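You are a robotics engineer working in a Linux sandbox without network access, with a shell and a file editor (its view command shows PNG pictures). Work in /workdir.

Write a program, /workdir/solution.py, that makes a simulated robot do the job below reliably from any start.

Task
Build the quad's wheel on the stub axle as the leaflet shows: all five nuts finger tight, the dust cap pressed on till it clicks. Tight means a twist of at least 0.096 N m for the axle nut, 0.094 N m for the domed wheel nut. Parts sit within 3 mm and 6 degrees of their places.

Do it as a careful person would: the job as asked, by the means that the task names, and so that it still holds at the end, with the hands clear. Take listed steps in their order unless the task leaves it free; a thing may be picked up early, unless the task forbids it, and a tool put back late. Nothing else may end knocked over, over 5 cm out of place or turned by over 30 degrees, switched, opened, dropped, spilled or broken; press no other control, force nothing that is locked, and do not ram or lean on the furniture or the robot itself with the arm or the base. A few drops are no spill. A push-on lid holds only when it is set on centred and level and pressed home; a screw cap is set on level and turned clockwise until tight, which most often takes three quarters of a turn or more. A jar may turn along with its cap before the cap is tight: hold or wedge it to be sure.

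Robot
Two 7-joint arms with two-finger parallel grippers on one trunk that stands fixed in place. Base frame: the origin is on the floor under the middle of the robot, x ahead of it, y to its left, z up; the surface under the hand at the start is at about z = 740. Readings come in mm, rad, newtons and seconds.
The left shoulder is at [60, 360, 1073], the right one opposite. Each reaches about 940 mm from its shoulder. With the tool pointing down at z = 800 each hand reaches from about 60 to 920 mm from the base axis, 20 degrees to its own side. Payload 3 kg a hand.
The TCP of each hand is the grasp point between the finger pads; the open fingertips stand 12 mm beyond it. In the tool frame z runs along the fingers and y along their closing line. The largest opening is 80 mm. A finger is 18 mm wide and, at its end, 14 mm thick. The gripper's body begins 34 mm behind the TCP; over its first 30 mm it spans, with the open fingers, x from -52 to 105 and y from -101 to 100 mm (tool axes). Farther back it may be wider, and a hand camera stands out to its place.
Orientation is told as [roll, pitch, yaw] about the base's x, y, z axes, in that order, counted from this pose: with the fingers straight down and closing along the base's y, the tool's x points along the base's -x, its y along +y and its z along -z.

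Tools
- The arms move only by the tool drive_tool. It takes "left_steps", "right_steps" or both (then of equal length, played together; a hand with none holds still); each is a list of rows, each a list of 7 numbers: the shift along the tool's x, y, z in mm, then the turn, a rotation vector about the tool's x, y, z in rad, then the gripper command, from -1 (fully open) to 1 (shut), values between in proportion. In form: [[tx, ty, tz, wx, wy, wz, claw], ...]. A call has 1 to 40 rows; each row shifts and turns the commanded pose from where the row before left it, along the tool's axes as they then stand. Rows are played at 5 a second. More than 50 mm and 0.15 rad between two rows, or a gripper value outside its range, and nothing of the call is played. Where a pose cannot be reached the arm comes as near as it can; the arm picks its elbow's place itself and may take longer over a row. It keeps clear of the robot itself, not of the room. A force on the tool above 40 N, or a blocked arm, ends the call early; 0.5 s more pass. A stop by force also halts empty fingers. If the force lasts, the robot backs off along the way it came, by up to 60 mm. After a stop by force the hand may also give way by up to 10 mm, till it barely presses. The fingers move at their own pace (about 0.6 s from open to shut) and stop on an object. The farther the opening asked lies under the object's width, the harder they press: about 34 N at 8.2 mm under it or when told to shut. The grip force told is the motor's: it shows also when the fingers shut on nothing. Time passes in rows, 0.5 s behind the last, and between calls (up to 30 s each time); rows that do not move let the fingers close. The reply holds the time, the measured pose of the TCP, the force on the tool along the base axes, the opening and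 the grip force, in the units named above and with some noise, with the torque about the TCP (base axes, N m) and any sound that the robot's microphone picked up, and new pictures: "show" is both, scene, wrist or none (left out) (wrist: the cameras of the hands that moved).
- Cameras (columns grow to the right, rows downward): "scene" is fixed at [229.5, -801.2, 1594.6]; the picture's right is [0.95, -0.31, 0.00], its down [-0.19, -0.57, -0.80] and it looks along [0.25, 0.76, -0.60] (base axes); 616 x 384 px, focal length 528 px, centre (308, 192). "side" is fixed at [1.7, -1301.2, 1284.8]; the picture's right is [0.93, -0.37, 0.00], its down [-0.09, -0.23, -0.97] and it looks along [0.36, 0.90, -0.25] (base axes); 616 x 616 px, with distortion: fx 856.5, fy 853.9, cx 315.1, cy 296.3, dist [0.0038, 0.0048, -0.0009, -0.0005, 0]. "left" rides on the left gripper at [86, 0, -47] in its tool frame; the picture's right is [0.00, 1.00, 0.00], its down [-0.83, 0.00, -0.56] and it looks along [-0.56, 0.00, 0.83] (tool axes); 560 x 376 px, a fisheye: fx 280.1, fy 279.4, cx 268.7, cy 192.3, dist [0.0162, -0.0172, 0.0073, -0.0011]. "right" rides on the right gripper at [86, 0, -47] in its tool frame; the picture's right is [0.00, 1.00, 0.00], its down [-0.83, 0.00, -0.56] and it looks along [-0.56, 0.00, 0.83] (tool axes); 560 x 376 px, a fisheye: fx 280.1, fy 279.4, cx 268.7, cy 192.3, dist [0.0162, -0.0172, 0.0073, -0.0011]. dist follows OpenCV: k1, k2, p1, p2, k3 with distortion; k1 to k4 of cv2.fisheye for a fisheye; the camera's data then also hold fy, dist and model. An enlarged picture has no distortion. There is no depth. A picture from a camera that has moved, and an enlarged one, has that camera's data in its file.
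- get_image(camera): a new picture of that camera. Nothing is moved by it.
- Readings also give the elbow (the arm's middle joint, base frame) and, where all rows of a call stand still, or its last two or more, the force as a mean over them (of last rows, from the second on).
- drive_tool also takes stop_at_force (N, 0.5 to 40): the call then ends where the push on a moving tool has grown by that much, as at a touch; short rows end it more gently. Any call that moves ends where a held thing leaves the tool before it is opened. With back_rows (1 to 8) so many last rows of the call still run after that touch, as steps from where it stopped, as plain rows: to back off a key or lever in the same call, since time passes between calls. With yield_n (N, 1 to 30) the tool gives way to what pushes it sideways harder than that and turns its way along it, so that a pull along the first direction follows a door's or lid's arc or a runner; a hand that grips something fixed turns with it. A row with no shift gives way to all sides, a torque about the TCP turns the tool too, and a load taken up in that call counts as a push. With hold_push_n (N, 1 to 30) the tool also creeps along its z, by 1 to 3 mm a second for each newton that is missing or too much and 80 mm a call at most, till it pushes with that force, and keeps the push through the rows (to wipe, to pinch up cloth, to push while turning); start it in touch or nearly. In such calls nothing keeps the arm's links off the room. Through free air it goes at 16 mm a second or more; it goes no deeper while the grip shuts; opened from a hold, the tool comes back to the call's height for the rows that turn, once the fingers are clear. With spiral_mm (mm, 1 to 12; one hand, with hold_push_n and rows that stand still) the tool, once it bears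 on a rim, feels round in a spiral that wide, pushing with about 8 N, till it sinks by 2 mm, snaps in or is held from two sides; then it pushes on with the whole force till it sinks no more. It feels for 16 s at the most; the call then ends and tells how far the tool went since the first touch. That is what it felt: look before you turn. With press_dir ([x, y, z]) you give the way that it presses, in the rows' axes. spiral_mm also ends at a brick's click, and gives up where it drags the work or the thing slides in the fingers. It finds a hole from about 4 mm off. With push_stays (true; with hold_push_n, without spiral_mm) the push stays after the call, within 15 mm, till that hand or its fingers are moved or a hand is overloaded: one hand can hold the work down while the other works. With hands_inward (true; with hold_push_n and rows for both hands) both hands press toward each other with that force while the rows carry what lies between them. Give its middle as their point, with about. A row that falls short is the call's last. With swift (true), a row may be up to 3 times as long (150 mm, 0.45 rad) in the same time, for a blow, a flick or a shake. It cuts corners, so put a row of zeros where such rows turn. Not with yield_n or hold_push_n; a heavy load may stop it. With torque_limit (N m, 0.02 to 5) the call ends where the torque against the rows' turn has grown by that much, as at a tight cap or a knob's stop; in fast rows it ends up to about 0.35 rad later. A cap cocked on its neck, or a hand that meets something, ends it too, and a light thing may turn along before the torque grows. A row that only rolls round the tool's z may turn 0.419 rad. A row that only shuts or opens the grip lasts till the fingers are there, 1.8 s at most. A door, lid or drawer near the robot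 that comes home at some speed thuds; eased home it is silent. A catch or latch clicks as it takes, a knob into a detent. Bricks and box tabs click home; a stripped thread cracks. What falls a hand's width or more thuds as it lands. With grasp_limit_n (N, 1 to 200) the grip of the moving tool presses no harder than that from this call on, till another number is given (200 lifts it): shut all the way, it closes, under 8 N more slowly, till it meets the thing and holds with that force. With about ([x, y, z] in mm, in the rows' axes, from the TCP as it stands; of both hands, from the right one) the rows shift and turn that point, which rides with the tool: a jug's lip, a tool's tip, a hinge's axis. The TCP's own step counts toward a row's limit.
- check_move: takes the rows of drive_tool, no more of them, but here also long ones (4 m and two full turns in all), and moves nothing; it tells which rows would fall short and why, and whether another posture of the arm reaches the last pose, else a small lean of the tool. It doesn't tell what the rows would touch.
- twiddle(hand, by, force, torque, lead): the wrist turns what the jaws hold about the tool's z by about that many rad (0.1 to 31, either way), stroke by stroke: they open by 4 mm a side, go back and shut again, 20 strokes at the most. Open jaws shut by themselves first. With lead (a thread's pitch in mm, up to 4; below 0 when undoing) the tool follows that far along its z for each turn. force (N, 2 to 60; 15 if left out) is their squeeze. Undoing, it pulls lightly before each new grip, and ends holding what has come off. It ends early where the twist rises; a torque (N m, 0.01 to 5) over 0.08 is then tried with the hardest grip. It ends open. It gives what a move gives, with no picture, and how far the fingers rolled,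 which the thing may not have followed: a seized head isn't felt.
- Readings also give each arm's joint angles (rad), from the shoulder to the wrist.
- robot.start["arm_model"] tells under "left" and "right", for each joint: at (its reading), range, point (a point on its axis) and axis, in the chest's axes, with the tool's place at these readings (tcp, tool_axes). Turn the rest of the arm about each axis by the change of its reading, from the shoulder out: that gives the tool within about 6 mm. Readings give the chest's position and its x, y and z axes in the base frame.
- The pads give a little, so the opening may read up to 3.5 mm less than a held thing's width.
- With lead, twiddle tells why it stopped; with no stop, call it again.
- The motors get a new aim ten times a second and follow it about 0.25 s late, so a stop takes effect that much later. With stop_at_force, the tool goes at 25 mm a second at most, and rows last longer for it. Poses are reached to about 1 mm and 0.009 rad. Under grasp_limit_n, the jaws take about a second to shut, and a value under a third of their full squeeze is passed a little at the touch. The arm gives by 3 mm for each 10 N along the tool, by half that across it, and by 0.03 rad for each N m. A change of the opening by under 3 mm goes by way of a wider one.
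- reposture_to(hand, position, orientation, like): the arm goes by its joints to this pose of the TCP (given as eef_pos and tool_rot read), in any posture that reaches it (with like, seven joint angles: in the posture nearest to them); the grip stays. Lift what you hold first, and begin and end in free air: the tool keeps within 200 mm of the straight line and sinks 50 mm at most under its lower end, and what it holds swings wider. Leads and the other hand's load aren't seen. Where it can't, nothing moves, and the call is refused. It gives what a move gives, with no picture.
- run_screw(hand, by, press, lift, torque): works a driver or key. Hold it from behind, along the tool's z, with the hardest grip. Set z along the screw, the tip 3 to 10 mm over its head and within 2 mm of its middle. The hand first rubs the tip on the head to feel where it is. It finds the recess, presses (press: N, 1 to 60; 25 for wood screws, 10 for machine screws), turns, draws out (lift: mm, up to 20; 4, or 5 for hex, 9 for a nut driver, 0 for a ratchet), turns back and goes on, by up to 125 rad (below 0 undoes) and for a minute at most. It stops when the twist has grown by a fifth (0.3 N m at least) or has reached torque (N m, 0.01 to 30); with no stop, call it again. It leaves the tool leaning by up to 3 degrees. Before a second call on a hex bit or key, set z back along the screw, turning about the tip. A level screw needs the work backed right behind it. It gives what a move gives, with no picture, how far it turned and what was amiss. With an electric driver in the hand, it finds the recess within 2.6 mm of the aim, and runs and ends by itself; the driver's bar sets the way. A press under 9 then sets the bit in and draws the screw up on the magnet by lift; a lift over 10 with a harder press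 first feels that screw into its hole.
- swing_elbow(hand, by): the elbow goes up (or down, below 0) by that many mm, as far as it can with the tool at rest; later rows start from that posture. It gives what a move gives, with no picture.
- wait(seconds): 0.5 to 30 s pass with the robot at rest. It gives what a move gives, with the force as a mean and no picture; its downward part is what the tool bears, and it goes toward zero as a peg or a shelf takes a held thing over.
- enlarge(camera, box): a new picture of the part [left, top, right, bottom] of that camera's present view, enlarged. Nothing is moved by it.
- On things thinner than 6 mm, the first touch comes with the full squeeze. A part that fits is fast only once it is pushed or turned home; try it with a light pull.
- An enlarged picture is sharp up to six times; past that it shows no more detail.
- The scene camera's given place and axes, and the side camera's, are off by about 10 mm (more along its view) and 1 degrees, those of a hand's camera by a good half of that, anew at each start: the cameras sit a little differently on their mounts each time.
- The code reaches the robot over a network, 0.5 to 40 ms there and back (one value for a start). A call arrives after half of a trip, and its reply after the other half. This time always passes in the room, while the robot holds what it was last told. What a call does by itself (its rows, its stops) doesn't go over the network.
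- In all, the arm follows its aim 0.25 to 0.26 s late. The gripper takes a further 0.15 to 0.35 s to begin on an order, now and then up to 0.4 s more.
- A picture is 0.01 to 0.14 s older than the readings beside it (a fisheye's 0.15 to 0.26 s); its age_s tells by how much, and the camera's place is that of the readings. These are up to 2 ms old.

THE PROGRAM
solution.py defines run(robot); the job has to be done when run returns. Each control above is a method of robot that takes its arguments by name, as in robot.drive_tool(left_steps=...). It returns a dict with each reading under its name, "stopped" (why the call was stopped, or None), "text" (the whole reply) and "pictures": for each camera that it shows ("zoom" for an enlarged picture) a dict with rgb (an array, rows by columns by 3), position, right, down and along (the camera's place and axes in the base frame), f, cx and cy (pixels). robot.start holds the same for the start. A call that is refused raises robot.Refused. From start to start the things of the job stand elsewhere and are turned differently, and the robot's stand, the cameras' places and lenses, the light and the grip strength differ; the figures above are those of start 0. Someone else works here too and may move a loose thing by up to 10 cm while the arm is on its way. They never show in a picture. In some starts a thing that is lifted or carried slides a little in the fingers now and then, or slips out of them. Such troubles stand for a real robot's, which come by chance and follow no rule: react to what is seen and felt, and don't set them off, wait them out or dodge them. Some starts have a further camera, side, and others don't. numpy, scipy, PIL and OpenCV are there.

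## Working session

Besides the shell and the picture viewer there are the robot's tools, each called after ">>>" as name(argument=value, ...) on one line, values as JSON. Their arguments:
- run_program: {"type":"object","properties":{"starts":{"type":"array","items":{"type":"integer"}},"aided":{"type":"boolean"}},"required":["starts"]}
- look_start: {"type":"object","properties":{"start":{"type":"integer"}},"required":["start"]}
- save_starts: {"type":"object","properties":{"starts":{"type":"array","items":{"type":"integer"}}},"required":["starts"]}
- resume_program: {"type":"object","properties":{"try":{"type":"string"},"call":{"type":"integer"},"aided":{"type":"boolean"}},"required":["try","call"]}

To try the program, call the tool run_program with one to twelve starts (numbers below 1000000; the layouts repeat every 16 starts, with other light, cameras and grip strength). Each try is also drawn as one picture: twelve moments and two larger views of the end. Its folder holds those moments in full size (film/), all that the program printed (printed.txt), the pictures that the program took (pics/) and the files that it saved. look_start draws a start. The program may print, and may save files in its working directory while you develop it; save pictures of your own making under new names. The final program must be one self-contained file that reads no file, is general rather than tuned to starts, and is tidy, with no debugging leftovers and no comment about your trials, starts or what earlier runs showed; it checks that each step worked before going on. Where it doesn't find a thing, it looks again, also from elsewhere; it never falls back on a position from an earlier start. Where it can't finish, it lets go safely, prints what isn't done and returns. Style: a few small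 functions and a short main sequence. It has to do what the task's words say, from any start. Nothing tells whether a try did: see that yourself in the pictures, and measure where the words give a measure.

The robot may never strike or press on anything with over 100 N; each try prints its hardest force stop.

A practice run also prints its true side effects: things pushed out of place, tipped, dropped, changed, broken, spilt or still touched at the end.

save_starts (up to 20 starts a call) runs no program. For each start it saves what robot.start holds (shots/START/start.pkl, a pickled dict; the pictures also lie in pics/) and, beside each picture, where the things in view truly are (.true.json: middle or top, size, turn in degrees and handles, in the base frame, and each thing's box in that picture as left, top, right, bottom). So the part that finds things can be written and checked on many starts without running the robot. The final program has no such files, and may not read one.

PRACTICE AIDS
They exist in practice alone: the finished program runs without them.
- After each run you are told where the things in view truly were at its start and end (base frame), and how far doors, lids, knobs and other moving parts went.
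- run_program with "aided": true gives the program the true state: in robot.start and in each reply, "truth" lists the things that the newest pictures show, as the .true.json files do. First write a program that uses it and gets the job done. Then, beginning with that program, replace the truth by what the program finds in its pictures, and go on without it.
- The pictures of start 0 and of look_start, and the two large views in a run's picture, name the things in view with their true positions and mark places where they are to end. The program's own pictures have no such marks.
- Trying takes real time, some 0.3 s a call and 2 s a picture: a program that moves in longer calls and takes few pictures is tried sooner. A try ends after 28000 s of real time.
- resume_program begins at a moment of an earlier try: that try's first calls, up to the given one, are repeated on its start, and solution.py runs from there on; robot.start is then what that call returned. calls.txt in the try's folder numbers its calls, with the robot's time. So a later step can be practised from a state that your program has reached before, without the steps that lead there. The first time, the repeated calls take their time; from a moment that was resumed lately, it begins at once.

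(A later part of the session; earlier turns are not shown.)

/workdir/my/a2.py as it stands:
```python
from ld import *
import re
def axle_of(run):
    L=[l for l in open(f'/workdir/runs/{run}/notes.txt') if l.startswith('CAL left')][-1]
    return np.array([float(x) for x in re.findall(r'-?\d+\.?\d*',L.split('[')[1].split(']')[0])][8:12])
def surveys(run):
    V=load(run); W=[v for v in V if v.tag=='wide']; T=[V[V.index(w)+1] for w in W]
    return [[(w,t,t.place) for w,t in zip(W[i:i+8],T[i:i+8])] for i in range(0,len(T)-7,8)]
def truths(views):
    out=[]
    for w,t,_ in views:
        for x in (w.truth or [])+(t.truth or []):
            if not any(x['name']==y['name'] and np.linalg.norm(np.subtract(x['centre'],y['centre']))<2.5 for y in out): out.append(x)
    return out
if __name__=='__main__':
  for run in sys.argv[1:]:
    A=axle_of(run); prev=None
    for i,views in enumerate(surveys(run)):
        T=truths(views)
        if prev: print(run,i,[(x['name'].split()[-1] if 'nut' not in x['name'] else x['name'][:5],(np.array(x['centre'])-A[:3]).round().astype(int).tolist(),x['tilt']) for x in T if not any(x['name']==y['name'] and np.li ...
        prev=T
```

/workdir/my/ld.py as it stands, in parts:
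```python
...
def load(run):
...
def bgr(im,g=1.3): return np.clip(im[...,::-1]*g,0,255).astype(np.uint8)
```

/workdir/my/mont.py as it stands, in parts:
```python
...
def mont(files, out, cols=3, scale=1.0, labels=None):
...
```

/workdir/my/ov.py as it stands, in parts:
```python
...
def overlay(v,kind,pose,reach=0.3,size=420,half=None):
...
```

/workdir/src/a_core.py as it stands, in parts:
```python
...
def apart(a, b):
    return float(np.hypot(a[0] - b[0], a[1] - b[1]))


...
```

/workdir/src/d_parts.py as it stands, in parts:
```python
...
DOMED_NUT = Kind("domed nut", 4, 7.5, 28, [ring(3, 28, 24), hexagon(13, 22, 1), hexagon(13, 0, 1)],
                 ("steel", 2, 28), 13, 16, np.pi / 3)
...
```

```bash
cd /workdir; grep -n "stroke\|first\|twists\|  hub" runs/028_start18/notes.txt | sed -e 's/  */ /g' | cut -c1-170 | sed -n 8,100p; sed -n '/^def run_down/,/^def press_home/p' src_026/g_build.py
```

```text
42:437 stroke [-0.01 0.06 -0.54] 75.4 -5.23 15.9 -0.02 [ 1. 0. -3.2] 
43:449 stroke [-0.11 0.06 -0.6 ] 74.9 -5.23 16.0 -0.03 [ 0.2 -0.2 -0.1] 
44:457 stroke [-0.01 -0.04 -0.1 ] 74.9 -0.92 15.9 0.05 [-0.1 1. -0.3] stopped in row 4 (left hand):
45: twists [0.15, 0.19, 0.17] w 16.1 z 74.1 F [ 0.1 -0.1 0.2]
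46:475 hub [ 0.25 -0.44 27.54] 0 0.66
53:550 hub [-0.35 0.19 27.93] 89 0.67
60:638 hub [-0.12 0.28 27.74] -1 0.75
65:677 hub [-0.31 0.05 27.43] -1 0.79
70:716 first 74.1 -5.25 [-0.9 0. 3.4] 
71:727 stroke [-0.28 0.1 -0.4 ] 89.3 -5.23 12.3 -0.01 [-0.4 -1.1 -0.2] 
72:738 stroke [ 0.02 0.1 -0.3 ] 88.7 -5.24 12.1 0.02 [-3.8 0.8 -0.7] 
73:748 stroke [-0.48 -0.1 -0.4 ] 88.7 -5.23 12.5 -0.02 [-0.5 0.6 -2. ] 
74:758 stroke [-0.08 -0.9 -0.7 ] 88.7 -5.24 12.0 0.01 [-1.1 -1.5 0.1] 
75:768 stroke [-0.28 0.6 -0.9 ] 88.7 -5.23 11.9 0.01 [-0.5 -1.1 -2.1] 
76:777 stroke [-0.58 -0.2 -0.1 ] 88.7 -5.24 12.2 0.04 [-0.1 -1.4 0. ] 
77:784 stroke [0.02 0.8 1. ] 88.7 -1.35 11.4 -0.03 [0. 2.8 0.6] stopped in row 5 (left hand):
78: twists [0.01, 0.1, 0.12, 0.17, 0.12] w 12.3 z 88.0 F [-1.7 -5.1 -0.7]
79:805 hub [-0.53 0.49 27.7 ] 83 0.72
84:838 first 74.0 -5.24 [-0.2 -0.9 3.5] 
85:850 stroke [-0.2 -0.68 -0.9 ] 89.0 -5.24 12.5 0.01 [ 4.2 -0.1 -0.7] 
86:862 stroke [-0.4 0.42 -0.8 ] 88.7 -5.23 12.3 0.02 [ 0.5 0.3 -2.8] 
87:872 stroke [-0. 0.12 -0.9 ] 88.7 -5.24 12.1 0.02 [ 3.5 -0.3 -3.9] 
88:882 stroke [ 0.2 -0.78 -0.8 ] 88.7 -5.24 11.9 0.04 [ 2.6 -2.1 0.3] 
89:892 stroke [-0.6 -0.08 -0.4 ] 88.7 -5.24 11.9 0.0 [-1.2 -0.3 -0.2] 
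90:900 stroke [ 0.1 -0.38 -1. ] 88.7 -3.27 12.0 -0.01 [-1.2 -1.7 -0.4] stopped in row 10 (left hand):
91: twists [0.02, 0.0, 0.02, -0.01, -0.01, 0.02, -0.02, -0.02, 0.01, -0.04, -0.01, -0.02, 0.03, -0.01, 0.03, -0.01, 0.01, -0.01, 0.01, 0.05, 0.01] w 13.2 z 87.6 F [3.9 0.
92:928 stroke [ 0.3 0.22 -1.2 ] 88.7 -3.2 12.1 0.01 [0.8 0.5 1.3] stopped in row 6 (left hand):
93: twists [0.01, 0.09, 0.1, 0.13, 0.16, 0.17] w 13.1 z 88.3 F [ 1.9 5.4 -0.3]
94:946 hub [-0.37 -0.83 28.05] 79 0.7
99:990 first 74.3 -5.25 [0.3 1.4 2.2] 
100:1002 stroke [ 0.18 0.19 -0.4 ] 88.9 -5.23 12.6 -0.04 [-1.2 0.2 -0.1] 
101:1012 stroke [-0.32 -0.11 -0.4 ] 88.7 -5.24 11.9 0.04 [ 0.5 0.2 -0.1] 
102:1021 stroke [ 0.88 0.39 -0.5 ] 88.7 -2.0 12.4 0.01 [1. 0.6 0.7] stopped in row 7 (left hand):
103: twists [-0.01, 0.01, -0.02, 0.03, -0.02, -0.02, -0.01, 0.0, -0.04, 0.03, 0.0, 0.0, -0.01, -0.03, -0.02, -0.05, -0.02, -0.03, 0.01, 0.0, -0.01] w 12.4 z 88.4 F [-0.1 
104:1051 stroke [ 1.28 0.79 -0.1 ] 88.7 -1.83 12.4 0.0 [-0.5 -0.8 0.7] stopped in row 4 (left hand):
105: twists [0.03, 0.02, 0.05, 0.03, -0.01, 0.04, -0.01, -0.01, -0.04, 0.0, 0.01, -0.01, 0.01, -0.02, 0.02, 0.03, 0.02, 0.0, 0.04, -0.02, 0.0] w 12.3 z 88.1 F [-0.1 0. 0.
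106:1077 stroke [ 1.18 0.79 -0.5 ] 88.7 -1.71 12.3 0.0 [ 0.4 -0.7 0.5] stopped in row 3 (left hand):
107: twists [0.0, 0.03, 0.03, -0.01, 0.01, 0.04, 0.0, -0.04, -0.01, -0.02, -0.01, 0.02, 0.05, 0.03, 0.04, 0.08, 0.03, 0.04, 0.07, 0.01, 0.03] w 12.2 z 87.8 F [ 3. -1.8 0.
108:1105 stroke [ 0.88 0.29 -1.2 ] 88.7 -1.67 12.2 -0.02 [-0.1 -2. -0.2] stopped in row 3 (left hand):
109: twists [0.04, 0.01, 0.02, -0.01, -0.04, 0.01, 0.01, -0.04, 0.01, 0.01, 0.0, -0.01, 0.0, 0.03, -0.01, 0.0, -0.06, -0.01, 0.02, -0.02, 0.0] w 12.3 z 88.3 F [-0.3 -0.5 
110:1132 stroke [ 1.08 0.79 -0.9 ] 88.7 -3.19 12.3 0.0 [ 0.6 -0.8 -0.3] stopped in row 7 (left hand):
111: twists [0.01, -0.06, -0.02, 0.01, 0.03, 0.01, 0.01, 0.0, -0.01, 0.0, -0.01, -0.01, 0.01, 0.02, 0.01, 0.0, 0.0, -0.01, 0.01, 0.02, 0.06] w 12.1 z 87.9 F [3.1 0.1 0.4]
112:1160 stroke [ 1.78 0.29 -1.3 ] 88.7 -2.08 12.1 0.0 [-0.3 0.2 0.5] stopped in row 4 (left hand):
113: twists [-0.02, 0.02, 0.0, 0.0, -0.05, 0.02, 0.01, -0.03, -0.02, -0.01, 0.01, -0.01, -0.03, -0.01, 0.0, 0.0, 0.03, -0.02, -0.01, -0.01, -0.03] w 11.8 z 88.1 F [0.8 0.
114:1186 stroke [ 1.48 0.39 -0.6 ] 88.7 -2.54 11.8 -0.01 [ 0. -0.2 -0.2] stopped in row 5 (left hand):
115: twists [-0.01, 0.01, 0.02, 0.02, -0.01, 0.03, 0.05, 0.03, -0.02, 0.03, 0.04, 0.04, 0.06, -0.01, 0.04, 0.04, 0.04, 0.04, 0.02, 0.01, 0.07] w 12.2 z 87.9 F [ 0.9 -0.3 
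116:1218 stroke [ 1.28 0.69 -1. ] 88.7 -1.6 12.2 0.05 [ 0.2 -1. 0.3] stopped in row 3 (left hand):
117: twists [-0.01, -0.01, 0.0, 0.0, 0.02, 0.01, 0.01, 0.04, 0.01, 0.01, -0.05, 0.02, 0.02, -0.01, 0.03, -0.01, 0.0, 0.0, 0.04, -0.05, -0.03] w 12.0 z 88.3 F [-1. 0.5 -0.
118:1248 stroke [ 2.08 1.19 -0.2 ] 88.7 -2.29 12.0 0.02 [ 1.8 -0.5 0.2] stopped in row 4 (left hand):
119: twists [-0.02, 0.03, 0.01, 0.02, -0.02, 0.03, 0.02, 0.03, 0.01, -0.01, 0.0, -0.02, 0.0, -0.02, -0.02, -0.03, 0.01, -0.04, 0.01, 0.0, -0.01] w 12.1 z 88.4 F [-0.1 -0.
120:1276 stroke [ 0.88 -0.21 -0.7 ] 88.7 -3.27 12.1 0.01 [-1.6 0.1 1.6] stopped in row 7 (left hand):
121: twists [0.07, 0.09, 0.06, 0.14, 0.15, 0.17] w 12.3 z 88.2 F [ 6. -2.3 -0.6]
122:1294 hub [-0.79 -0.06 27.76] 73 0.69
127:1328 first 74.5 -5.24 [0.8 1. 1.8] 
128:1339 stroke [-0.1 -0.18 -0.9 ] 89.0 -2.97 12.2 0.02 [ 0.7 -0.4 -0.4] stopped in row 9 (left hand):
129: twists [0.0, -0.01, -0.02, 0.01, -0.03, 0.01, 0.05, 0.02, 0.07, 0.01, 0.01, 0.03, 0.05, 0.04, 0.02, 0.03, 0.03, 0.01, 0.03, 0.02, 0.01] w 12.3 z 87.9 F [-1.4 2.1 -0.
130:1369 stroke [-0.4 0.72 -0.8 ] 88.7 -1.38 12.3 0.01 [ 1.4 -0.1 0.3] stopped in row 2 (left hand):
131: twists [-0.03, 0.02, 0.03, 0.0, 0.07, 0.02, 0.01, 0.03, 0.0, 0.03, 0.06, 0.05, 0.03, 0.02, 0.1, 0.01, 0.01, 0.03, 0.05, 0.08, 0.03] w 12.5 z 87.9 F [-2.9 0.5 0.4]
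132:1400 stroke [-0.3 0.42 -1.1 ] 88.7 -2.05 12.5 -0.05 [1.3 0.4 1.2] stopped in row 3 (left hand):
133: twists [-0.03, 0.01, -0.03, -0.01, 0.01, -0.02, 0.0, 0.07, 0.01, -0.02, 0.04, 0.01, 0.05, 0.01, 0.06, 0.0, 0.05, 0.01, 0.04, 0.08, 0.03] w 12.5 z 87.8 F [-3.2 1.4 0.
134:1427 stroke [-0.3 0.12 -1.1 ] 88.7 -2.12 12.5 0.01 [ 2. -0.7 -0.7] stopped in row 4 (left hand):
135: twists [-0.03, 0.0, -0.03, 0.0, 0.01, 0.01, -0.04, 0.04, -0.03, -0.01, -0.05, -0.01, -0.02, 0.04, 0.04, -0.03, -0.04, -0.03, 0.0, -0.02, 0.0] w 12.2 z 88.4 F [ 0.5 -
136:1463 stroke [-0.7 0.02 -0.6 ] 88.7 -5.09 12.2 -0.01 [0.2 1.1 0.2] 
137:1473 stroke [-0.6 -0.28 -0.9 ] 88.7 -2.91 12.2 -0.01 [-0.1 0. 0.2] stopped in row 9 (left hand):
138: twists [-0.02, 0.01, 0.01, 0.0, -0.02, -0.02, 0.0, -0.02, -0.03, -0.02, 0.01, 0.02, 0.04, 0.01, 0.02, 0.02, 0.04, 0.05, 0.04, 0.05, 0.01] w 12.2 z 87.8 F [-4.1 1.2 -
139:1500 stroke [-0.5 -0.38 -0.9 ] 88.7 -2.11 12.2 -0.02 [ 1. -0.3 0.2] stopped in row 4 (left hand):
140: twists [-0.03, -0.01, 0.03, -0.01, 0.01, 0.01, -0.02, 0.05, 0.03, 0.1, 0.07, 0.05, 0.05, 0.07, 0.05, 0.04, 0.06, 0.09, 0.07, 0.02, 0.03] w 12.3 z 88.1 F [-0.8 -0.1 -
141:1531 stroke [-0.8 0.12 -0.8 ] 88.7 -1.81 12.3 -0.03 [ 0.5 -1.5 -0.1] stopped in row 3 (left hand):
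142: twists [-0.03, 0.0, -0.01, -0.01, 0.02, 0.03, 0.03, 0.0, 0.02, 0.0, 0.01, 0.02, 0.03, 0.03, -0.04, 0.01, 0.02, 0.0, -0.01, -0.01, 0.01] w 12.1 z 88.2 F [-1.9 -0.7 5.
143:1560 stroke [-2.2 2.32 -1.3 ] 88.7 -3.92 12.1 0.03 [ 1.3 -0.8 0.8] stopped in row 8 (left hand):
144: twists [0.02, 0.01, 0.01, -0.01, -0.02, 0.02, -0.01, 0.02, -0.05, -0.06, 0.01, 0.01, 0.02, -0.02, -0.03, 0.01, 0.03, -0.04, 0.04, 0.01, 0.05] w 12.0 z 88.1 F [-3.2 -
145:1590 stroke [ 0.5 0.32 -0.8 ] 88.7 -2.01 12.0 -0.03 [ 2.6 -0.6 0. ] stopped in row 3 (left hand):
146: twists [0.0, -0.03, 0.04, -0.03, -0.03, 0.02, 0.0, -0.02, 0.02, 0.04, -0.01, 0.03, 0.06, 0.0, 0.02, -0.02, -0.04, -0.02, 0.01, 0.0, -0.04] w 12.2 z 88.2 F [ 0.3 0.5 
147:1616 stroke [-0.3 -0.08 -0.8 ] 88.7 -2.0 12.2 0.0 [ 1.1 -0.4 0.4] stopped in row 4 (left hand):
148: twists [-0.06, 0.03, -0.01, 0.01, 0.04, -0.01, -0.03, -0.03, -0.02, 0.03, -0.03, 0.0, 0.03, -0.02, 0.01, 0.0, 0.05, 0.0, 0.02, 0.06, 0.02] w 11.9 z 87.9 F [-1. 1.7 -
149:1644 stroke [-0.7 0.12 -1. ] 88.7 -1.97 11.9 -0.05 [2.6 0.4 0.1] stopped in row 3 (left hand):
150: twists [-0.02, -0.02, 0.0, -0.03, -0.01, -0.03, 0.0, 0.02, -0.01, -0.02, -0.01, -0.02, -0.02, 0.01, 0.01, -0.02, -0.01, 0.0, -0.01, -0.01, 0.0] w 12.0 z 88.7 F [ 0.1
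151:1674 stroke [-0.5 0.12 -0.1 ] 88.7 -2.5 12.0 -0.02 [ 0.6 -0.5 0.2] stopped in row 5 (left hand):
152: twists [-0.02, 0.02, -0.01, -0.02, 0.0, 0.01, -0.02, 0.04, -0.02, 0.0, -0.02, 0.01, 0.04, -0.01, -0.01, 0.03, 0.02, 0.0, -0.03, -0.02, 0.01] w 12.0 z 88.0 F [-0.5 -0
153:1701 stroke [-1.1 1.52 -1.1 ] 88.7 -2.85 12.0 -0.04 [0.8 0.9 0.4] stopped in row 6 (left hand):
154: twists [0.0, 0.0, 0.03, -0.01, -0.02, 0.01, -0.02, -0.04, -0.02, 0.01, 0.02, -0.01, -0.02, 0.0, 0.03, 0.04, -0.01, -0.01, -0.02, -0.01, -0.02] w 12.1 z 88.1 F [ 0.2 
155:1729 stroke [ 0.1 0.02 -0.8 ] 88.7 -2.09 12.1 -0.02 [ 1.5 -0.4 0. ] stopped in row 3 (left hand):
156: twists [0.04, 0.02, 0.12, 0.03, 0.1, 0.09, 0.13, 0.17, 0.16] w 12.1 z 88.2 F [-7.1 0.2 1.9]
157:1749 hub [ 0.45 -0.34 27.88] 66 0.71
165:1834 hub [ 0.53 0.05 27.91] 66 0.55
def run_down(bench, step):
    """Turns a started nut down in strokes with a light grip, and then tight with a hard one."""
    hand, kind, place = bench.left, step.kind, target(bench, step)
    first, tips = work_yaw(bench, step, 0), hand.tcp[2] - TIP - bench.axle[2]
    for _ in range(14):
        tips = max(tips - 1.4, step.lowest + 0.7)
        tcp = place + (tips + TIP) * UP
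        regrip(hand, kind, tcp, first, 3, 0.9)
        stopped = hand.roll(first - STROKE, torque_limit=0.07)
        say(bench, "  stroke", hand.tcp - tcp, round(tips, 1), round(hand.yaw - first, 2), hand.width, hand.twist, hand.force, CALLS[-1][-1][:50])  # dev
        if stopped:
            regrip(hand, kind, tcp - 0.7 * UP, nearest(hand.yaw, first - 2, np.pi / 3), kind.width, 0.45)
            if tighten(hand, kind):
                return hand.grip(kind.width + 6.5)
    hand.grip(kind.width + 6.5)
    raise Trouble(f"the {kind.name} did not come tight")


def press_home(bench, step):
```

```bash
cd /workdir; cat my/cc.py my/ld.py my/b1.py my/b3.py my/ov.py my/mont.py; python3 - <<'E'
import pickle
C=pickle.load(open('runs/028_start23/calls.pkl','rb'))
for i,c in enumerate(C):
    if 'hardest' in c[4]:
        for d in C[i-3:i+2]: print(d[0],d[1],d[2],d[3]['t'],d[3]['left_eef_pos'],d[3]['left_ft_force'],d[3]['right_eef_pos'],d[4][:300])
        break
E
```

```text
import pickle,sys,numpy as np
np.set_printoptions(precision=1,suppress=True,linewidth=200)
C=pickle.load(open(f'/workdir/runs/{sys.argv[1]}/calls.pkl','rb')); t0,t1=float(sys.argv[2]),float(sys.argv[3]); st=int(sys.argv[4]) if len(sys.argv)>4 else 1
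for i,(k,a,tag,r,ex) in enumerate(C):
    if t0<=r.get('t',-1)<=t1 and i%st==0:
        side='right' if 'right_steps' in a or a.get('hand')=='right' else 'left'
        s=a.get(side+'_steps'); o={x:y for x,y in a.items() if 'steps' not in x}
        print(f"{r['t']:.1f}",side[0],(s[0],s[1][:6],round(s[1][6]/s[0],2)) if s else k,o or '',np.array(r[side+'_eef_pos'])-[0,0,752],np.round(r[side+'_tool_rot'],2).tolist(),'w',r[side+'_width'],'g',r[side+'_gripper_force'],'F',r[side+'_ft_force'],'T',r[side+'_wrist_torque'][2],ex[:110])
import sys,pickle,cv2,numpy as np,importlib.util,glob
sys.path.insert(0,'/workdir/my')
from mont import mont
np.set_printoptions(precision=2,suppress=True,linewidth=170)
class S: pass
ns={'__name__':'ld'}
for f in sorted(glob.glob('/workdir/src/*.py')): exec(compile(open(f).read(),f,'exec'),ns)
globals().update({k:v for k,v in ns.items() if not k.startswith('__')})
def load(run):
    out=[]
    for e in pickle.load(open(glob.glob(f'/workdir/runs/{run}/log.pkl')[0],'rb')):
        h=S(); h.tcp=e['tcp']; h.width=e['width']; h.error=e['error']; h.table_shade=None; p=dict(e['pic']); p['rgb']=cv2.imdecode(p['jpg'],1)
        v=View(p,h); v.tag=e['tag']; v.place=e['place']; v.truth=e['truth']; v.t=e['t']; v.side=e['side']; out.append(v)
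    for side,tag in (('left','cal'),('right','calR')):
        c=[v for v in out if v.side==side][1 if side=='left' else 0:][:6]
        if c:
            sh=table_shade(c)
            for v in out:
                if v.side==side: v.table_shade=sh
    return out
def bgr(im,g=1.3): return np.clip(im[...,::-1]*g,0,255).astype(np.uint8)
from a2 import *
from ov import overlay
def crop(v,p,r=32,n=260):
    c=v.project(p); h=r*v.f/np.linalg.norm(p-v.pose()[0]); s=n/(2*h)
    return cv2.warpAffine(bgr(v.rgb,1.2),np.array([[s,0,n/2-s*c[0]],[0,s,n/2-s*c[1]]]),(n,n),flags=cv2.INTER_CUBIC)
if __name__=='__main__':
  ims=[];lab=[]
  for run,ks,p in (('027_start4',(1,2,3),[610,-84,749]),('027_start4',(1,),[573,-210,749]),('027_start4',(2,),[580,-338,749]),('027_start4',(2,3),[514,-51,746]),('027_start5',(3,),[513,-59,746]),('027_start5',(0,1,3),[521,23,744])):
    S=surveys(run); p=np.array(p,float)
    for k in ks:
        for w,t,m in S[k]:
            if abs(p-m)[:2].max()<140: ims.append(crop(t,p)); lab.append(f"{run[9:]}/{k}")
  for run in ('027_start4','027_start10'):
    for v in load(run):
        if v.tag=='hover distance tube': ims.append(cv2.resize(bgr(v.rgb),(260,260))); lab.append(run[9:]+' hover')
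  mont(ims[:30],'m1.png',6,1,lab)
from a2 import *
from ov import overlay
ims=[];lab=[]
for run,ks,kind,p in (('027_start4',(1,2,3),LYING_TUBE,[610,-84,739.9]),('027_start4',(1,),LYING_TUBE,[573,-210,739.9]),('027_start4',(2,),LYING_TUBE,[580,-338,739.9]),('027_start4',(2,3),LYING_NUT,[514,-51,740]),('027_start5',(3,),LYING_NUT,[513,-59,740]),('027_start4',(2,3),DOMED_NUT,[514,-51,740]),('027_start5',(3,),DOMED_NUT,[513,-59,740]),('027_start4',(1,),TUBE,[610,-84,739.9])):
    S=surveys(run); p=np.array(p,float)
    for k in ks:
        for w,t,m in S[k]:
            if abs(p-m)[:2].max()<140:
                DBG.clear(); F=sightings(t,kind,p,25)
                if not F: print(run,k,kind.name,'none'); continue
                i=np.argmax([f[1] for f in F]); pose,s=F[i]
                print(run,k,kind.name,kind in LYING,pose[:2]-p[:2],round(np.degrees(pose[3])),round(s,2),np.array(DBG[i]))
                ims.append(overlay(t,kind,pose,size=260)); lab.append(f"{s:.2f}")
mont(ims[:30],'m1.png',6,1,lab)
from ld import *
def overlay(v,kind,pose,reach=0.3,size=420,half=None):
    im=bgr(v.rgb).copy(); E=showing(v,np.vstack(kind.edges),pose); P,T,_=placed(E,pose)
    span=max(1.5,round(reach*v.f/np.linalg.norm(pose[:3]-v.pose()[0])))
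    px,n,ok=nearby_edges(v,P,T,span); q=v.project(P)
    c=v.project(pose[:3]+kind.height/2*UP); h=int((half or kind.radius+10)*v.f/np.linalg.norm(pose[:3]-v.pose()[0])); s=size/(2*h)
    M=np.array([[s,0,size/2-s*c[0]],[0,s,size/2-s*c[1]]]); im=cv2.warpAffine(im,M,(size,size),flags=cv2.INTER_CUBIC)
    for p,o in zip(q,ok): cv2.circle(im,tuple(np.round((p-c)*s+size/2).astype(int).tolist()),1,(0,255,0) if o else (0,0,255),-1)
    return im
import sys, cv2, numpy as np
def mont(files, out, cols=3, scale=1.0, labels=None):
    ims=[cv2.imread(f) if isinstance(f,str) else f for f in files]
    h=max(i.shape[0] for i in ims); w=max(i.shape[1] for i in ims)
    rows=(len(ims)+cols-1)//cols
    M=np.zeros((rows*h,cols*w,3),np.uint8)
    for k,i in enumerate(ims):
        r,c=divmod(k,cols); M[r*h:r*h+i.shape[0],c*w:c*w+i.shape[1]]=i
        lab = labels[k] if labels else (files[k].split('/')[-1][:-4] if isinstance(files[k],str) else str(k))
        cv2.putText(M,str(lab),(c*w+4,r*h+16),0,0.55,(0,255,255),1,cv2.LINE_AA)
    if scale!=1: M=cv2.resize(M,None,fx=scale,fy=scale,interpolation=cv2.INTER_AREA)
    cv2.imwrite(out,M)
if __name__=='__main__':
    mont(sys.argv[4:], sys.argv[1], int(sys.argv[2]), float(sys.argv[3]))
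drive_tool {'left_steps': (2, [0.0, 0.0, 0.0, 0.0, 0.0, 0.05, 2.0])} held domed nut 841.9 [720.6, 243.7, 840.2] [1.7, -1.3, 3.3] [330.0, -400.2, 1090.1] 
drive_tool {'left_steps': (2, [0.0, 0.0, 0.0, 0.0, 0.0, 0.05, 2.0])} held domed nut 842.8 [720.7, 243.8, 840.2] [1.9, -1.1, 2.4] [330.1, -400.2, 1090.0] 
drive_tool {'left_steps': (2, [0.0, 0.0, 0.0, 0.0, 0.0, 0.05, 2.0])} held domed nut 843.7 [720.6, 243.5, 840.2] [1.1, -2.7, 3.5] [330.1, -400.2, 1090.0] 
drive_tool {'left_steps': (2, [0.0, 0.0, 0.0, 0.0, 0.0, 0.05, 2.0])} held domed nut 844.5 [721.2, 243.8, 840.5] [2.2, 0.1, 0.5] [330.2, -400.0, 1090.1] stops so far: 1, the hardest at 40 N | stopped in row 2 (left hand): the force on the tool passed its limit at 40 N (the readings are from after the stop); the commanded pose is now the measured one
drive_tool {'left_steps': (2, [0.0, 0.0, 0.0, 0.0, 0.0, 0.05, 2.0])} held domed nut 845.5 [721.3, 243.7, 840.5] [0.3, 0.3, 0.1] [330.1, -400.1, 1090.1] stops so far: 1, the hardest at 40 N
```

```bash
cd /workdir; sed -n '/^def regrip/,/^def run_down/p' src_026/g_build.py; for r in runs/02[2-6]_start*; do echo $r $(grep -c "  stroke" $r/notes.txt) strokes, $(grep "  stroke" $r/notes.txt | grep -c stopped) stopped, $(grep -c twists $r/notes.txt) tightens, $(grep -c " first " $r/notes.txt) first; done; for r in runs/028_start*; do echo $r $(grep -c "  stroke" $r/notes.txt) strokes, $(grep "  stroke" $r/notes.txt | grep -c stopped) stopped, $(grep -c twists $r/notes.txt) tightens, $(grep -c " first " $r/notes.txt) first; done
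```

```text
def regrip(hand, kind, tcp, yaw, squeeze, within):
    hand.grip(kind.width + 6.5)
    hand.roll(yaw)
    hand.trim(tcp, yaw, within=within)
    hand.grip(kind.width - squeeze)
    if abs(hand.width - kind.width) > 3:
        NOTES.append(f"width {hand.width}")  # dev
        hand.grip(kind.width + 6.5)
        raise Trouble(f"the fingers missed the {kind.name}")


def tighten(hand, kind):
    """Turns on in small steps till the wrist feels the twist of a tight nut; tells whether it came."""
    T = []  # dev
    for _ in range(24):
        hand.drive([[0, 0, 0, 0, 0, 0.03], [0] * 6])
        T.append(hand.twist)  # dev
        if hand.twist > TIGHT or hand.width < kind.width - 1.8:
            break
    NOTES.append(f"   twists {T} w {hand.width} z {hand.tcp[2] - 752:.1f} F {hand.force}")  # dev
    return hand.twist > TIGHT


def run_down(bench, step):
runs/022_start13 0 strokes, 0 stopped, 0 tightens, 0 first
runs/022_start2 0 strokes, 0 stopped, 0 tightens, 9 first
runs/022_start3 0 strokes, 0 stopped, 0 tightens, 0 first
runs/022_start8 0 strokes, 0 stopped, 0 tightens, 0 first
runs/023_start13 0 strokes, 0 stopped, 0 tightens, 0 first
runs/023_start2 0 strokes, 0 stopped, 0 tightens, 0 first
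runs/023_start3 0 strokes, 0 stopped, 0 tightens, 0 first
runs/023_start8 0 strokes, 0 stopped, 0 tightens, 0 first
runs/024_start1 0 strokes, 0 stopped, 0 tightens, 0 first
runs/024_start12 0 strokes, 0 stopped, 0 tightens, 0 first
runs/024_start6 0 strokes, 0 stopped, 0 tightens, 0 first
runs/024_start9 0 strokes, 0 stopped, 0 tightens, 0 first
runs/025_start1 52 strokes, 29 stopped, 29 tightens, 6 first
runs/025_start12 42 strokes, 19 stopped, 19 tightens, 5 first
runs/025_start3 56 strokes, 33 stopped, 33 tightens, 7 first
runs/025_start8 0 strokes, 0 stopped, 0 tightens, 0 first
runs/026_start0 0 strokes, 0 stopped, 0 tightens, 0 first
runs/026_start14 0 strokes, 0 stopped, 0 tightens, 0 first
runs/026_start6 0 strokes, 0 stopped, 0 tightens, 0 first
runs/026_start9 0 strokes, 0 stopped, 0 tightens, 0 first
runs/028_start18 48 strokes, 28 stopped, 28 tightens, 5 first
runs/028_start23 42 strokes, 26 stopped, 26 tightens, 4 first
runs/028_start27 7 strokes, 1 stopped, 1 tightens, 1 first
runs/028_start29 40 strokes, 15 stopped, 15 tightens, 5 first
```

```bash
cd /workdir; grep "stroke\|first\|twists\|  hub\|TROUB" runs/026_start0/notes.txt | sed -e 's/  */ /g' | cut -c1-170 | tail -70; python3 my/cc.py 028_start23 820 846 | cut -c1-200
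```

```text
820.0 l (2, [0.0, 0.0, 0.0, 0.0, 0.0, 0.05], 1.0)  [720.9 244.4  88.3] [0.0, -0.0, 0.3] w 12.2 g 30.5 F [4.7, -2.4, 3.9] T 0.03 
820.9 l (2, [0.0, 0.0, 0.0, 0.0, 0.0, 0.05], 1.0)  [720.9 244.7  88.3] [-0.0, -0.01, 0.26] w 12.2 g 30.6 F [4.3, -1.3, 2.9] T 0.01 
821.8 l (2, [0.0, 0.0, 0.0, 0.0, 0.0, 0.05], 1.0)  [721.1 244.7  88.2] [-0.0, -0.0, 0.21] w 12.2 g 29.8 F [1.8, -2.6, 2.6] T -0.01 
822.8 l (2, [0.0, 0.0, 0.0, 0.0, 0.0, 0.05], 1.0)  [721.  244.5  88.2] [-0.0, -0.0, 0.16] w 12.2 g 29.9 F [3.7, -0.4, 2.4] T -0.01 
824.5 l (10, [0.0, 0.0, 0.0, 0.0, 0.0, 3.72], 1.0) {'torque_limit': 0.1} [721.3 243.5  87.9] [0.0, -0.0, -0.88] w 12.2 g 29.5 F [1.6, 1.7, 1.2] T 0.02 stopped in row 4 (left hand): the torque grew by 
825.8 l (2, [0.0, 0.0, 0.0, 0.0, 0.0, 0.0], 0.51)  [721.3 243.7  88. ] [0.0, -0.0, -0.88] w 19.3 g 0.1 F [-0.2, -0.2, 0.7] T -0.02 
827.5 l (6, [0.0, 0.0, 0.0, 0.0, 0.0, -2.1], 0.51)  [721.2 243.7  88.8] [-0.01, 0.0, 1.22] w 19.3 g 0.1 F [-1.0, -0.2, -1.1] T 0.0 
828.5 l (2, [-0.42, 0.68, 0.58, -0.01, -0.0, 0.0], 0.51)  [720.8 244.1  88. ] [-0.0, -0.0, 1.21] w 19.3 g 0.3 F [0.9, -0.2, 0.2] T 0.0 
829.4 l (2, [-0.26, 0.34, 0.07, -0.0, 0.0, -0.0], 0.51)  [720.4 243.9  88.1] [0.0, 0.0, 1.21] w 19.4 g 0.2 F [0.7, 1.0, 3.1] T -0.02 
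830.3 l (2, [-0.48, 0.14, 0.13, 0.0, -0.0, -0.0], 0.51)  [720.3 244.5  87.9] [0.0, 0.0, 1.21] w 19.3 g 0.8 F [1.0, -1.0, 2.2] T -0.03 
831.6 l (2, [0.0, 0.0, 0.0, 0.0, 0.0, 0.0], 1.0)  [720.8 244.4  88.1] [0.0, -0.0, 1.21] w 12.1 g 30.3 F [1.4, -0.2, 3.2] T -0.02 
832.6 l (2, [0.0, 0.0, 0.0, 0.0, 0.0, 0.05], 1.0)  [720.7 244.5  88.1] [0.0, -0.0, 1.16] w 12.1 g 29.8 F [3.0, -1.8, 2.8] T -0.01 
833.5 l (2, [0.0, 0.0, 0.0, 0.0, 0.0, 0.05], 1.0)  [720.8 244.4  88. ] [0.0, -0.0, 1.11] w 12.1 g 30.6 F [1.2, 1.2, 2.6] T -0.02 
834.4 l (2, [0.0, 0.0, 0.0, 0.0, 0.0, 0.05], 1.0)  [720.7 244.5  88.1] [0.0, -0.0, 1.06] w 12.1 g 29.4 F [1.7, -1.1, 2.1] T 0.02 
835.4 l (2, [0.0, 0.0, 0.0, 0.0, 0.0, 0.05], 1.0)  [720.6 244.7  88.1] [0.0, -0.0, 1.02] w 12.1 g 30.1 F [1.6, -1.1, 3.8] T 0.02 
836.3 l (2, [0.0, 0.0, 0.0, 0.0, 0.0, 0.05], 1.0)  [720.7 244.6  88. ] [0.0, -0.0, 0.97] w 12.1 g 30.3 F [1.5, 0.4, 0.8] T -0.01 
837.2 l (2, [0.0, 0.0, 0.0, 0.0, 0.0, 0.05], 1.0)  [720.8 244.6  88. ] [0.01, 0.0, 0.92] w 12.1 g 30.1 F [-0.4, -0.2, 3.5] T 0.02 
838.1 l (2, [0.0, 0.0, 0.0, 0.0, 0.0, 0.05], 1.0)  [720.8 244.6  88. ] [0.01, 0.0, 0.86] w 12.1 g 29.5 F [0.5, -1.3, 2.2] T -0.01 
839.1 l (2, [0.0, 0.0, 0.0, 0.0, 0.0, 0.05], 1.0)  [720.8 244.5  88. ] [0.0, 0.0, 0.81] w 12.1 g 30.4 F [1.3, 1.0, 3.3] T 0.01 
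840.0 l (2, [0.0, 0.0, 0.0, 0.0, 0.0, 0.05], 1.0)  [720.7 243.5  88.2] [0.0, 0.0, 0.77] w 12.2 g 30.3 F [2.5, 0.3, 2.3] T 0.05 
840.9 l (2, [0.0, 0.0, 0.0, 0.0, 0.0, 0.05], 1.0)  [720.6 243.7  88.2] [0.0, 0.0, 0.71] w 12.1 g 29.9 F [2.1, -1.9, 3.7] T 0.01 
841.9 l (2, [0.0, 0.0, 0.0, 0.0, 0.0, 0.05], 1.0)  [720.6 243.7  88.2] [0.0, 0.0, 0.67] w 12.1 g 29.6 F [1.7, -1.3, 3.3] T 0.03 
842.8 l (2, [0.0, 0.0, 0.0, 0.0, 0.0, 0.05], 1.0)  [720.7 243.8  88.2] [0.0, 0.0, 0.61] w 12.1 g 30.2 F [1.9, -1.1, 2.4] T 0.01 
843.7 l (2, [0.0, 0.0, 0.0, 0.0, 0.0, 0.05], 1.0)  [720.6 243.5  88.2] [0.0, 0.0, 0.56] w 12.1 g 29.8 F [1.1, -2.7, 3.5] T 0.01 
844.5 l (2, [0.0, 0.0, 0.0, 0.0, 0.0, 0.05], 1.0)  [721.2 243.8  88.5] [0.0, 0.0, 0.56] w 12.2 g 30.1 F [2.2, 0.1, 0.5] T 0.04 stops so far: 1, the hardest at 40 N | stopped in row 2 (left hand): the 
845.5 l (2, [0.0, 0.0, 0.0, 0.0, 0.0, 0.05], 1.0)  [721.3 243.7  88.5] [0.0, 0.0, 0.51] w 12.1 g 29.9 F [0.3, 0.3, 0.1] T 0.02 stops so far: 1, the hardest at 40 N
```

```bash
cd /workdir/my; cat > q1.py <<'E'
from a2 import *
from ov import overlay
V=load('028_start27'); ims=[];lab=[]
for v in V:
    if v.tag=='hover domed nut':
        T=[t for t in v.truth if 'wheel nut' in t['name'] and apart(t['centre'],v.place)<10]
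        print(T)
        ims.append(cv2.resize(bgr(v.rgb),(400,400))); lab.append(str(v.t))
        if T:
            t=T[0]; ims.append(overlay(v,DOMED_NUT,np.r_[t['centre'][:2],740,np.radians(t['yaw']),0,0],size=400)); lab.append('true')
mont(ims[:8],'m1.png',4,1,lab)
E
python3 q1.py
```

```text
[{'name': 'domed wheel nut', 'centre': [731.0, 358.0, 754.0], 'size': [13.0, 15.0, 28.0], 'yaw': -132.0, 'tilt': 0, 'foot_top_z': [740.0, 768.0]}]
[{'name': 'domed wheel nut', 'centre': [731.0, 358.0, 754.0], 'size': [13.0, 15.0, 28.0], 'yaw': -132.0, 'tilt': 0, 'foot_top_z': [740.0, 768.0]}]
[{'name': 'domed wheel nut', 'centre': [731.0, 358.0, 754.0], 'size': [13.0, 15.0, 28.0], 'yaw': -132.0, 'tilt': 0, 'foot_top_z': [740.0, 768.0]}]
[{'name': 'domed wheel nut', 'centre': [731.0, 358.0, 754.0], 'size': [13.0, 15.0, 28.0], 'yaw': -132.0, 'tilt': 0, 'foot_top_z': [740.0, 768.0]}]
[{'name': 'domed wheel nut', 'centre': [731.0, 358.0, 754.0], 'size': [13.0, 15.0, 28.0], 'yaw': -132.0, 'tilt': 0, 'foot_top_z': [740.0, 768.0]}]
[{'name': 'domed wheel nut', 'centre': [731.0, 358.0, 754.0], 'size': [13.0, 15.0, 28.0], 'yaw': -132.0, 'tilt': 0, 'foot_top_z': [740.0, 768.0]}]
```

View /workdir/my/m1.png

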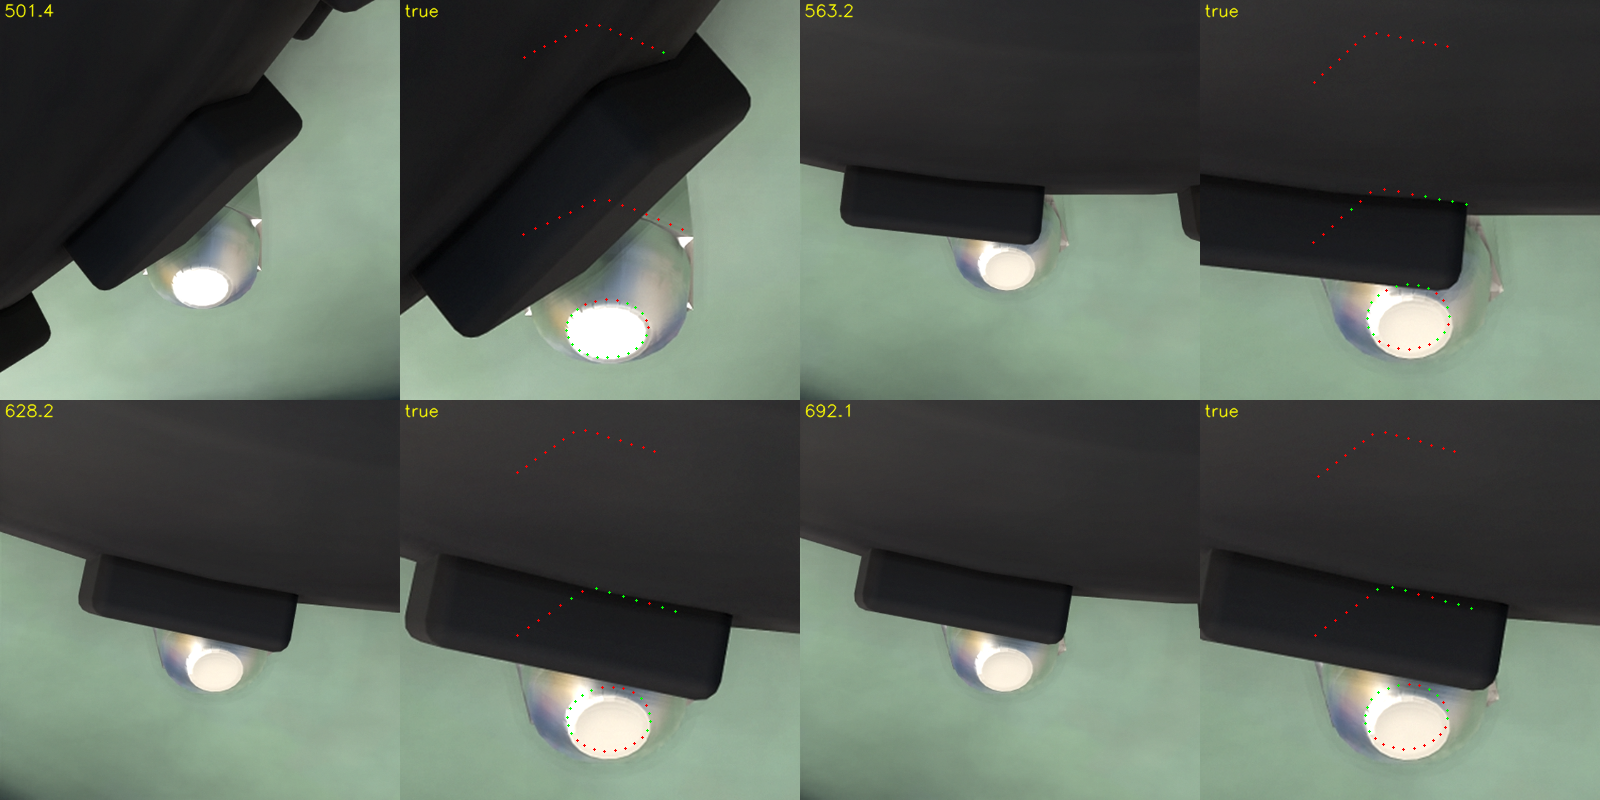

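```bash
cd /workdir/my; ls ../runs | grep -E "start15$|start11$"; (timeout 560 python3 pl.py 028_start23 028_start27 028_start29 028_start18 027_start10 > pl_a.txt 2>&1 & timeout 560 python3 pl.py 025_start1 025_start3 025_start8 025_start12 027_start7 > pl_b.txt 2>&1; wait); cat pl_a.txt pl_b.txt
```

```text
stock time 35.3
028_start23 missing [] []
   FAIL no hand can get at the domed nut
    4.1 s; direct gaps [28, 42, 11, 29, 16, 14, 36, 33, 24, 40, 36, 24]
       ['domed nut', 'l', 11, 0.0, ('->', [102, -29], [12, -252])]
       [' rim half', 'r', 24, 0.0, ('->', [-69, -155], [-69, -198])]
stock time 29.5
028_start27 missing [] []
    7.6 s; direct gaps [12, 29, 23, 54, 25, 50, 53, 23, 12, 23, 22, 16, 37, 26]
       ['ss collar', 'l', 12, 0.12, ('->', [104, -13], [-114, 63])]
       ['ance tube', 'l', 18, 0.12, ('->', [94, -69], [21, -108])]
       ['domed nut', 'l', 12, 0.0, ('->', [-6, 113], [-141, 117])]
       [' rim half', 'l', 37, 0.25, ('->', [93, -195], [39, -171])]
       [' rim half', 'r', 26, 0.0, ('->', [-100, -119], [-123, -153])]
       ['domed nut', 'l', 10, 0.6, ('->', [53, -359], [-24, -297])]
stock time 32.2
028_start29 missing [] []
    8.3 s; direct gaps [4, 31, 12, 42, 13, 8, 35, 13, 19, 12, 11, 9, 37, 20]
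       [' rim half', 'l', 14, 0.0, ('->', [107, 15], [-114, -198])]
       ['wheel hub', 'r', 25, 0.0, ('->', [60, -320], [-6, -288])]
       [' rim half', 'l', 45, 0.12, ('->', [100, -188], [66, -162])]
       ['domed nut', 'r', 15, 0.0, ('->', [-45, -134], [3, -189])]
       ['domed nut', 'r', 11, 0.0, ('->', [-80, -99], [57, -162])]
       ['domed nut', 'r', 21, 0.0, ('->', [-141, -57], [-168, 27])]
       ['domed nut', 'r', 22, 0.0, ('->', [-38, -367], [-60, -333])]
stock time 57.7
028_start18 missing [] []
    4.6 s; direct gaps [14, 14, 50, 54, 23, 18, 36, 53, 6, 41, 34, 10, 10, 27]
       ['domed nut', 'l', 12, 0.38, ('->', [-84, -31], [-159, -63])]
       ['domed nut', 'l', 12, 0.0, ('->', [113, -69], [120, -126])]
       ['dust cap', 'r', 15, 0.0, ('->', [122, -343], [75, -288])]
stock time 22.3
027_start10 missing [] []
    1.8 s; direct gaps [12, 23, 12, 42, 6, 11, 15, 12, 18, 41, 27, 16, 13, 9]
       [' rim half', 'r', 22, 0.0, ('->', [-92, -104], [21, -279])]
stock time 34.0
025_start1 missing [] []
    6.8 s; direct gaps [28, 32, 13, 15, 20, 14, 22, 32, 12, 34, 37, 10, 13, 14]
       ['dust cap', 'r', 18, 0.0, ('->', [-109, -93], [-168, -99])]
       ['domed nut', 'r', 14, 0.12, ('->', [-113, -53], [-168, -27])]
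       ['domed nut', 'l', 11, 0.6, ('->', [159, -308], [120, -297])]
stock time 29.7
025_start3 missing [] []
    6.8 s; direct gaps [20, 32, 37, 24, 26, 8, 34, 22, 15, 27, 27, 9, 37, 15]
       ['wheel hub', 'r', 15, 0.0, ('->', [115, -328], [-141, 72])]
       [' rim half', 'l', 20, 0.25, ('->', [138, -118], [-141, 36])]
       ['dust cap', 'l', 13, 0.25, ('->', [14, -118], [-114, -135])]
       ['domed nut', 'r', 14, 0.25, ('->', [-111, -45], [-168, 27])]
       ['domed nut', 'l', 13, 0.25, ('->', [19, -350], [-24, -315])]
stock time 28.9
025_start8 missing [] []
    7.6 s; direct gaps [12, 17, 15, 42, 15, 8, 36, 50, 8, 60, 34, 25, 16, 9]
       ['ance tube', 'l', 30, 0.25, ('->', [153, 55], [93, 81])]
       ['wheel hub', 'l', 13, 0.38, ('->', [81, -312], [-150, -306])]
       ['l bearing', 'l', 13, 0.5, ('->', [161, -69], [-123, 63])]
       [' rim half', 'l', 13, 0.38, ('->', [105, -180], [-150, -306])]
       ['dust cap', 'l', 20, 0.0, ('->', [-132, -19], [-168, 27])]
       ['domed nut', 'r', 25, 0.0, ('->', [-120, -75], [-168, -63])]
stock time 28.4
025_start12 missing [] []
    7.7 s; direct gaps [28, 18, 15, 30, 17, 50, 17, 17, 13, 34, 21, 10, 18, 10]
       ['dust cap', 'l', 15, 0.0, ('->', [105, 25], [-150, 81])]
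       [' rim half', 'r', 35, 0.0, ('->', [-69, -150], [-78, -189])]
       ['domed nut', 'r', 14, 0.25, ('->', [-102, -59], [-159, -63])]
       ['domed nut', 'r', 4, 0.5, ('->', [154, -332], [120, -261])]
stock time 31.6
027_start7 missing [] []
   FAIL no hand can get at the domed nut
    3.1 s; direct gaps [28, 42, 11, 29, 16, 14, 36, 33, 24, 37, 36, 22]
       ['domed nut', 'l', 15, 0.0, ('->', [102, -28], [12, -252])]
       [' rim half', 'r', 24, 0.0, ('->', [-69, -155], [-69, -198])]
```

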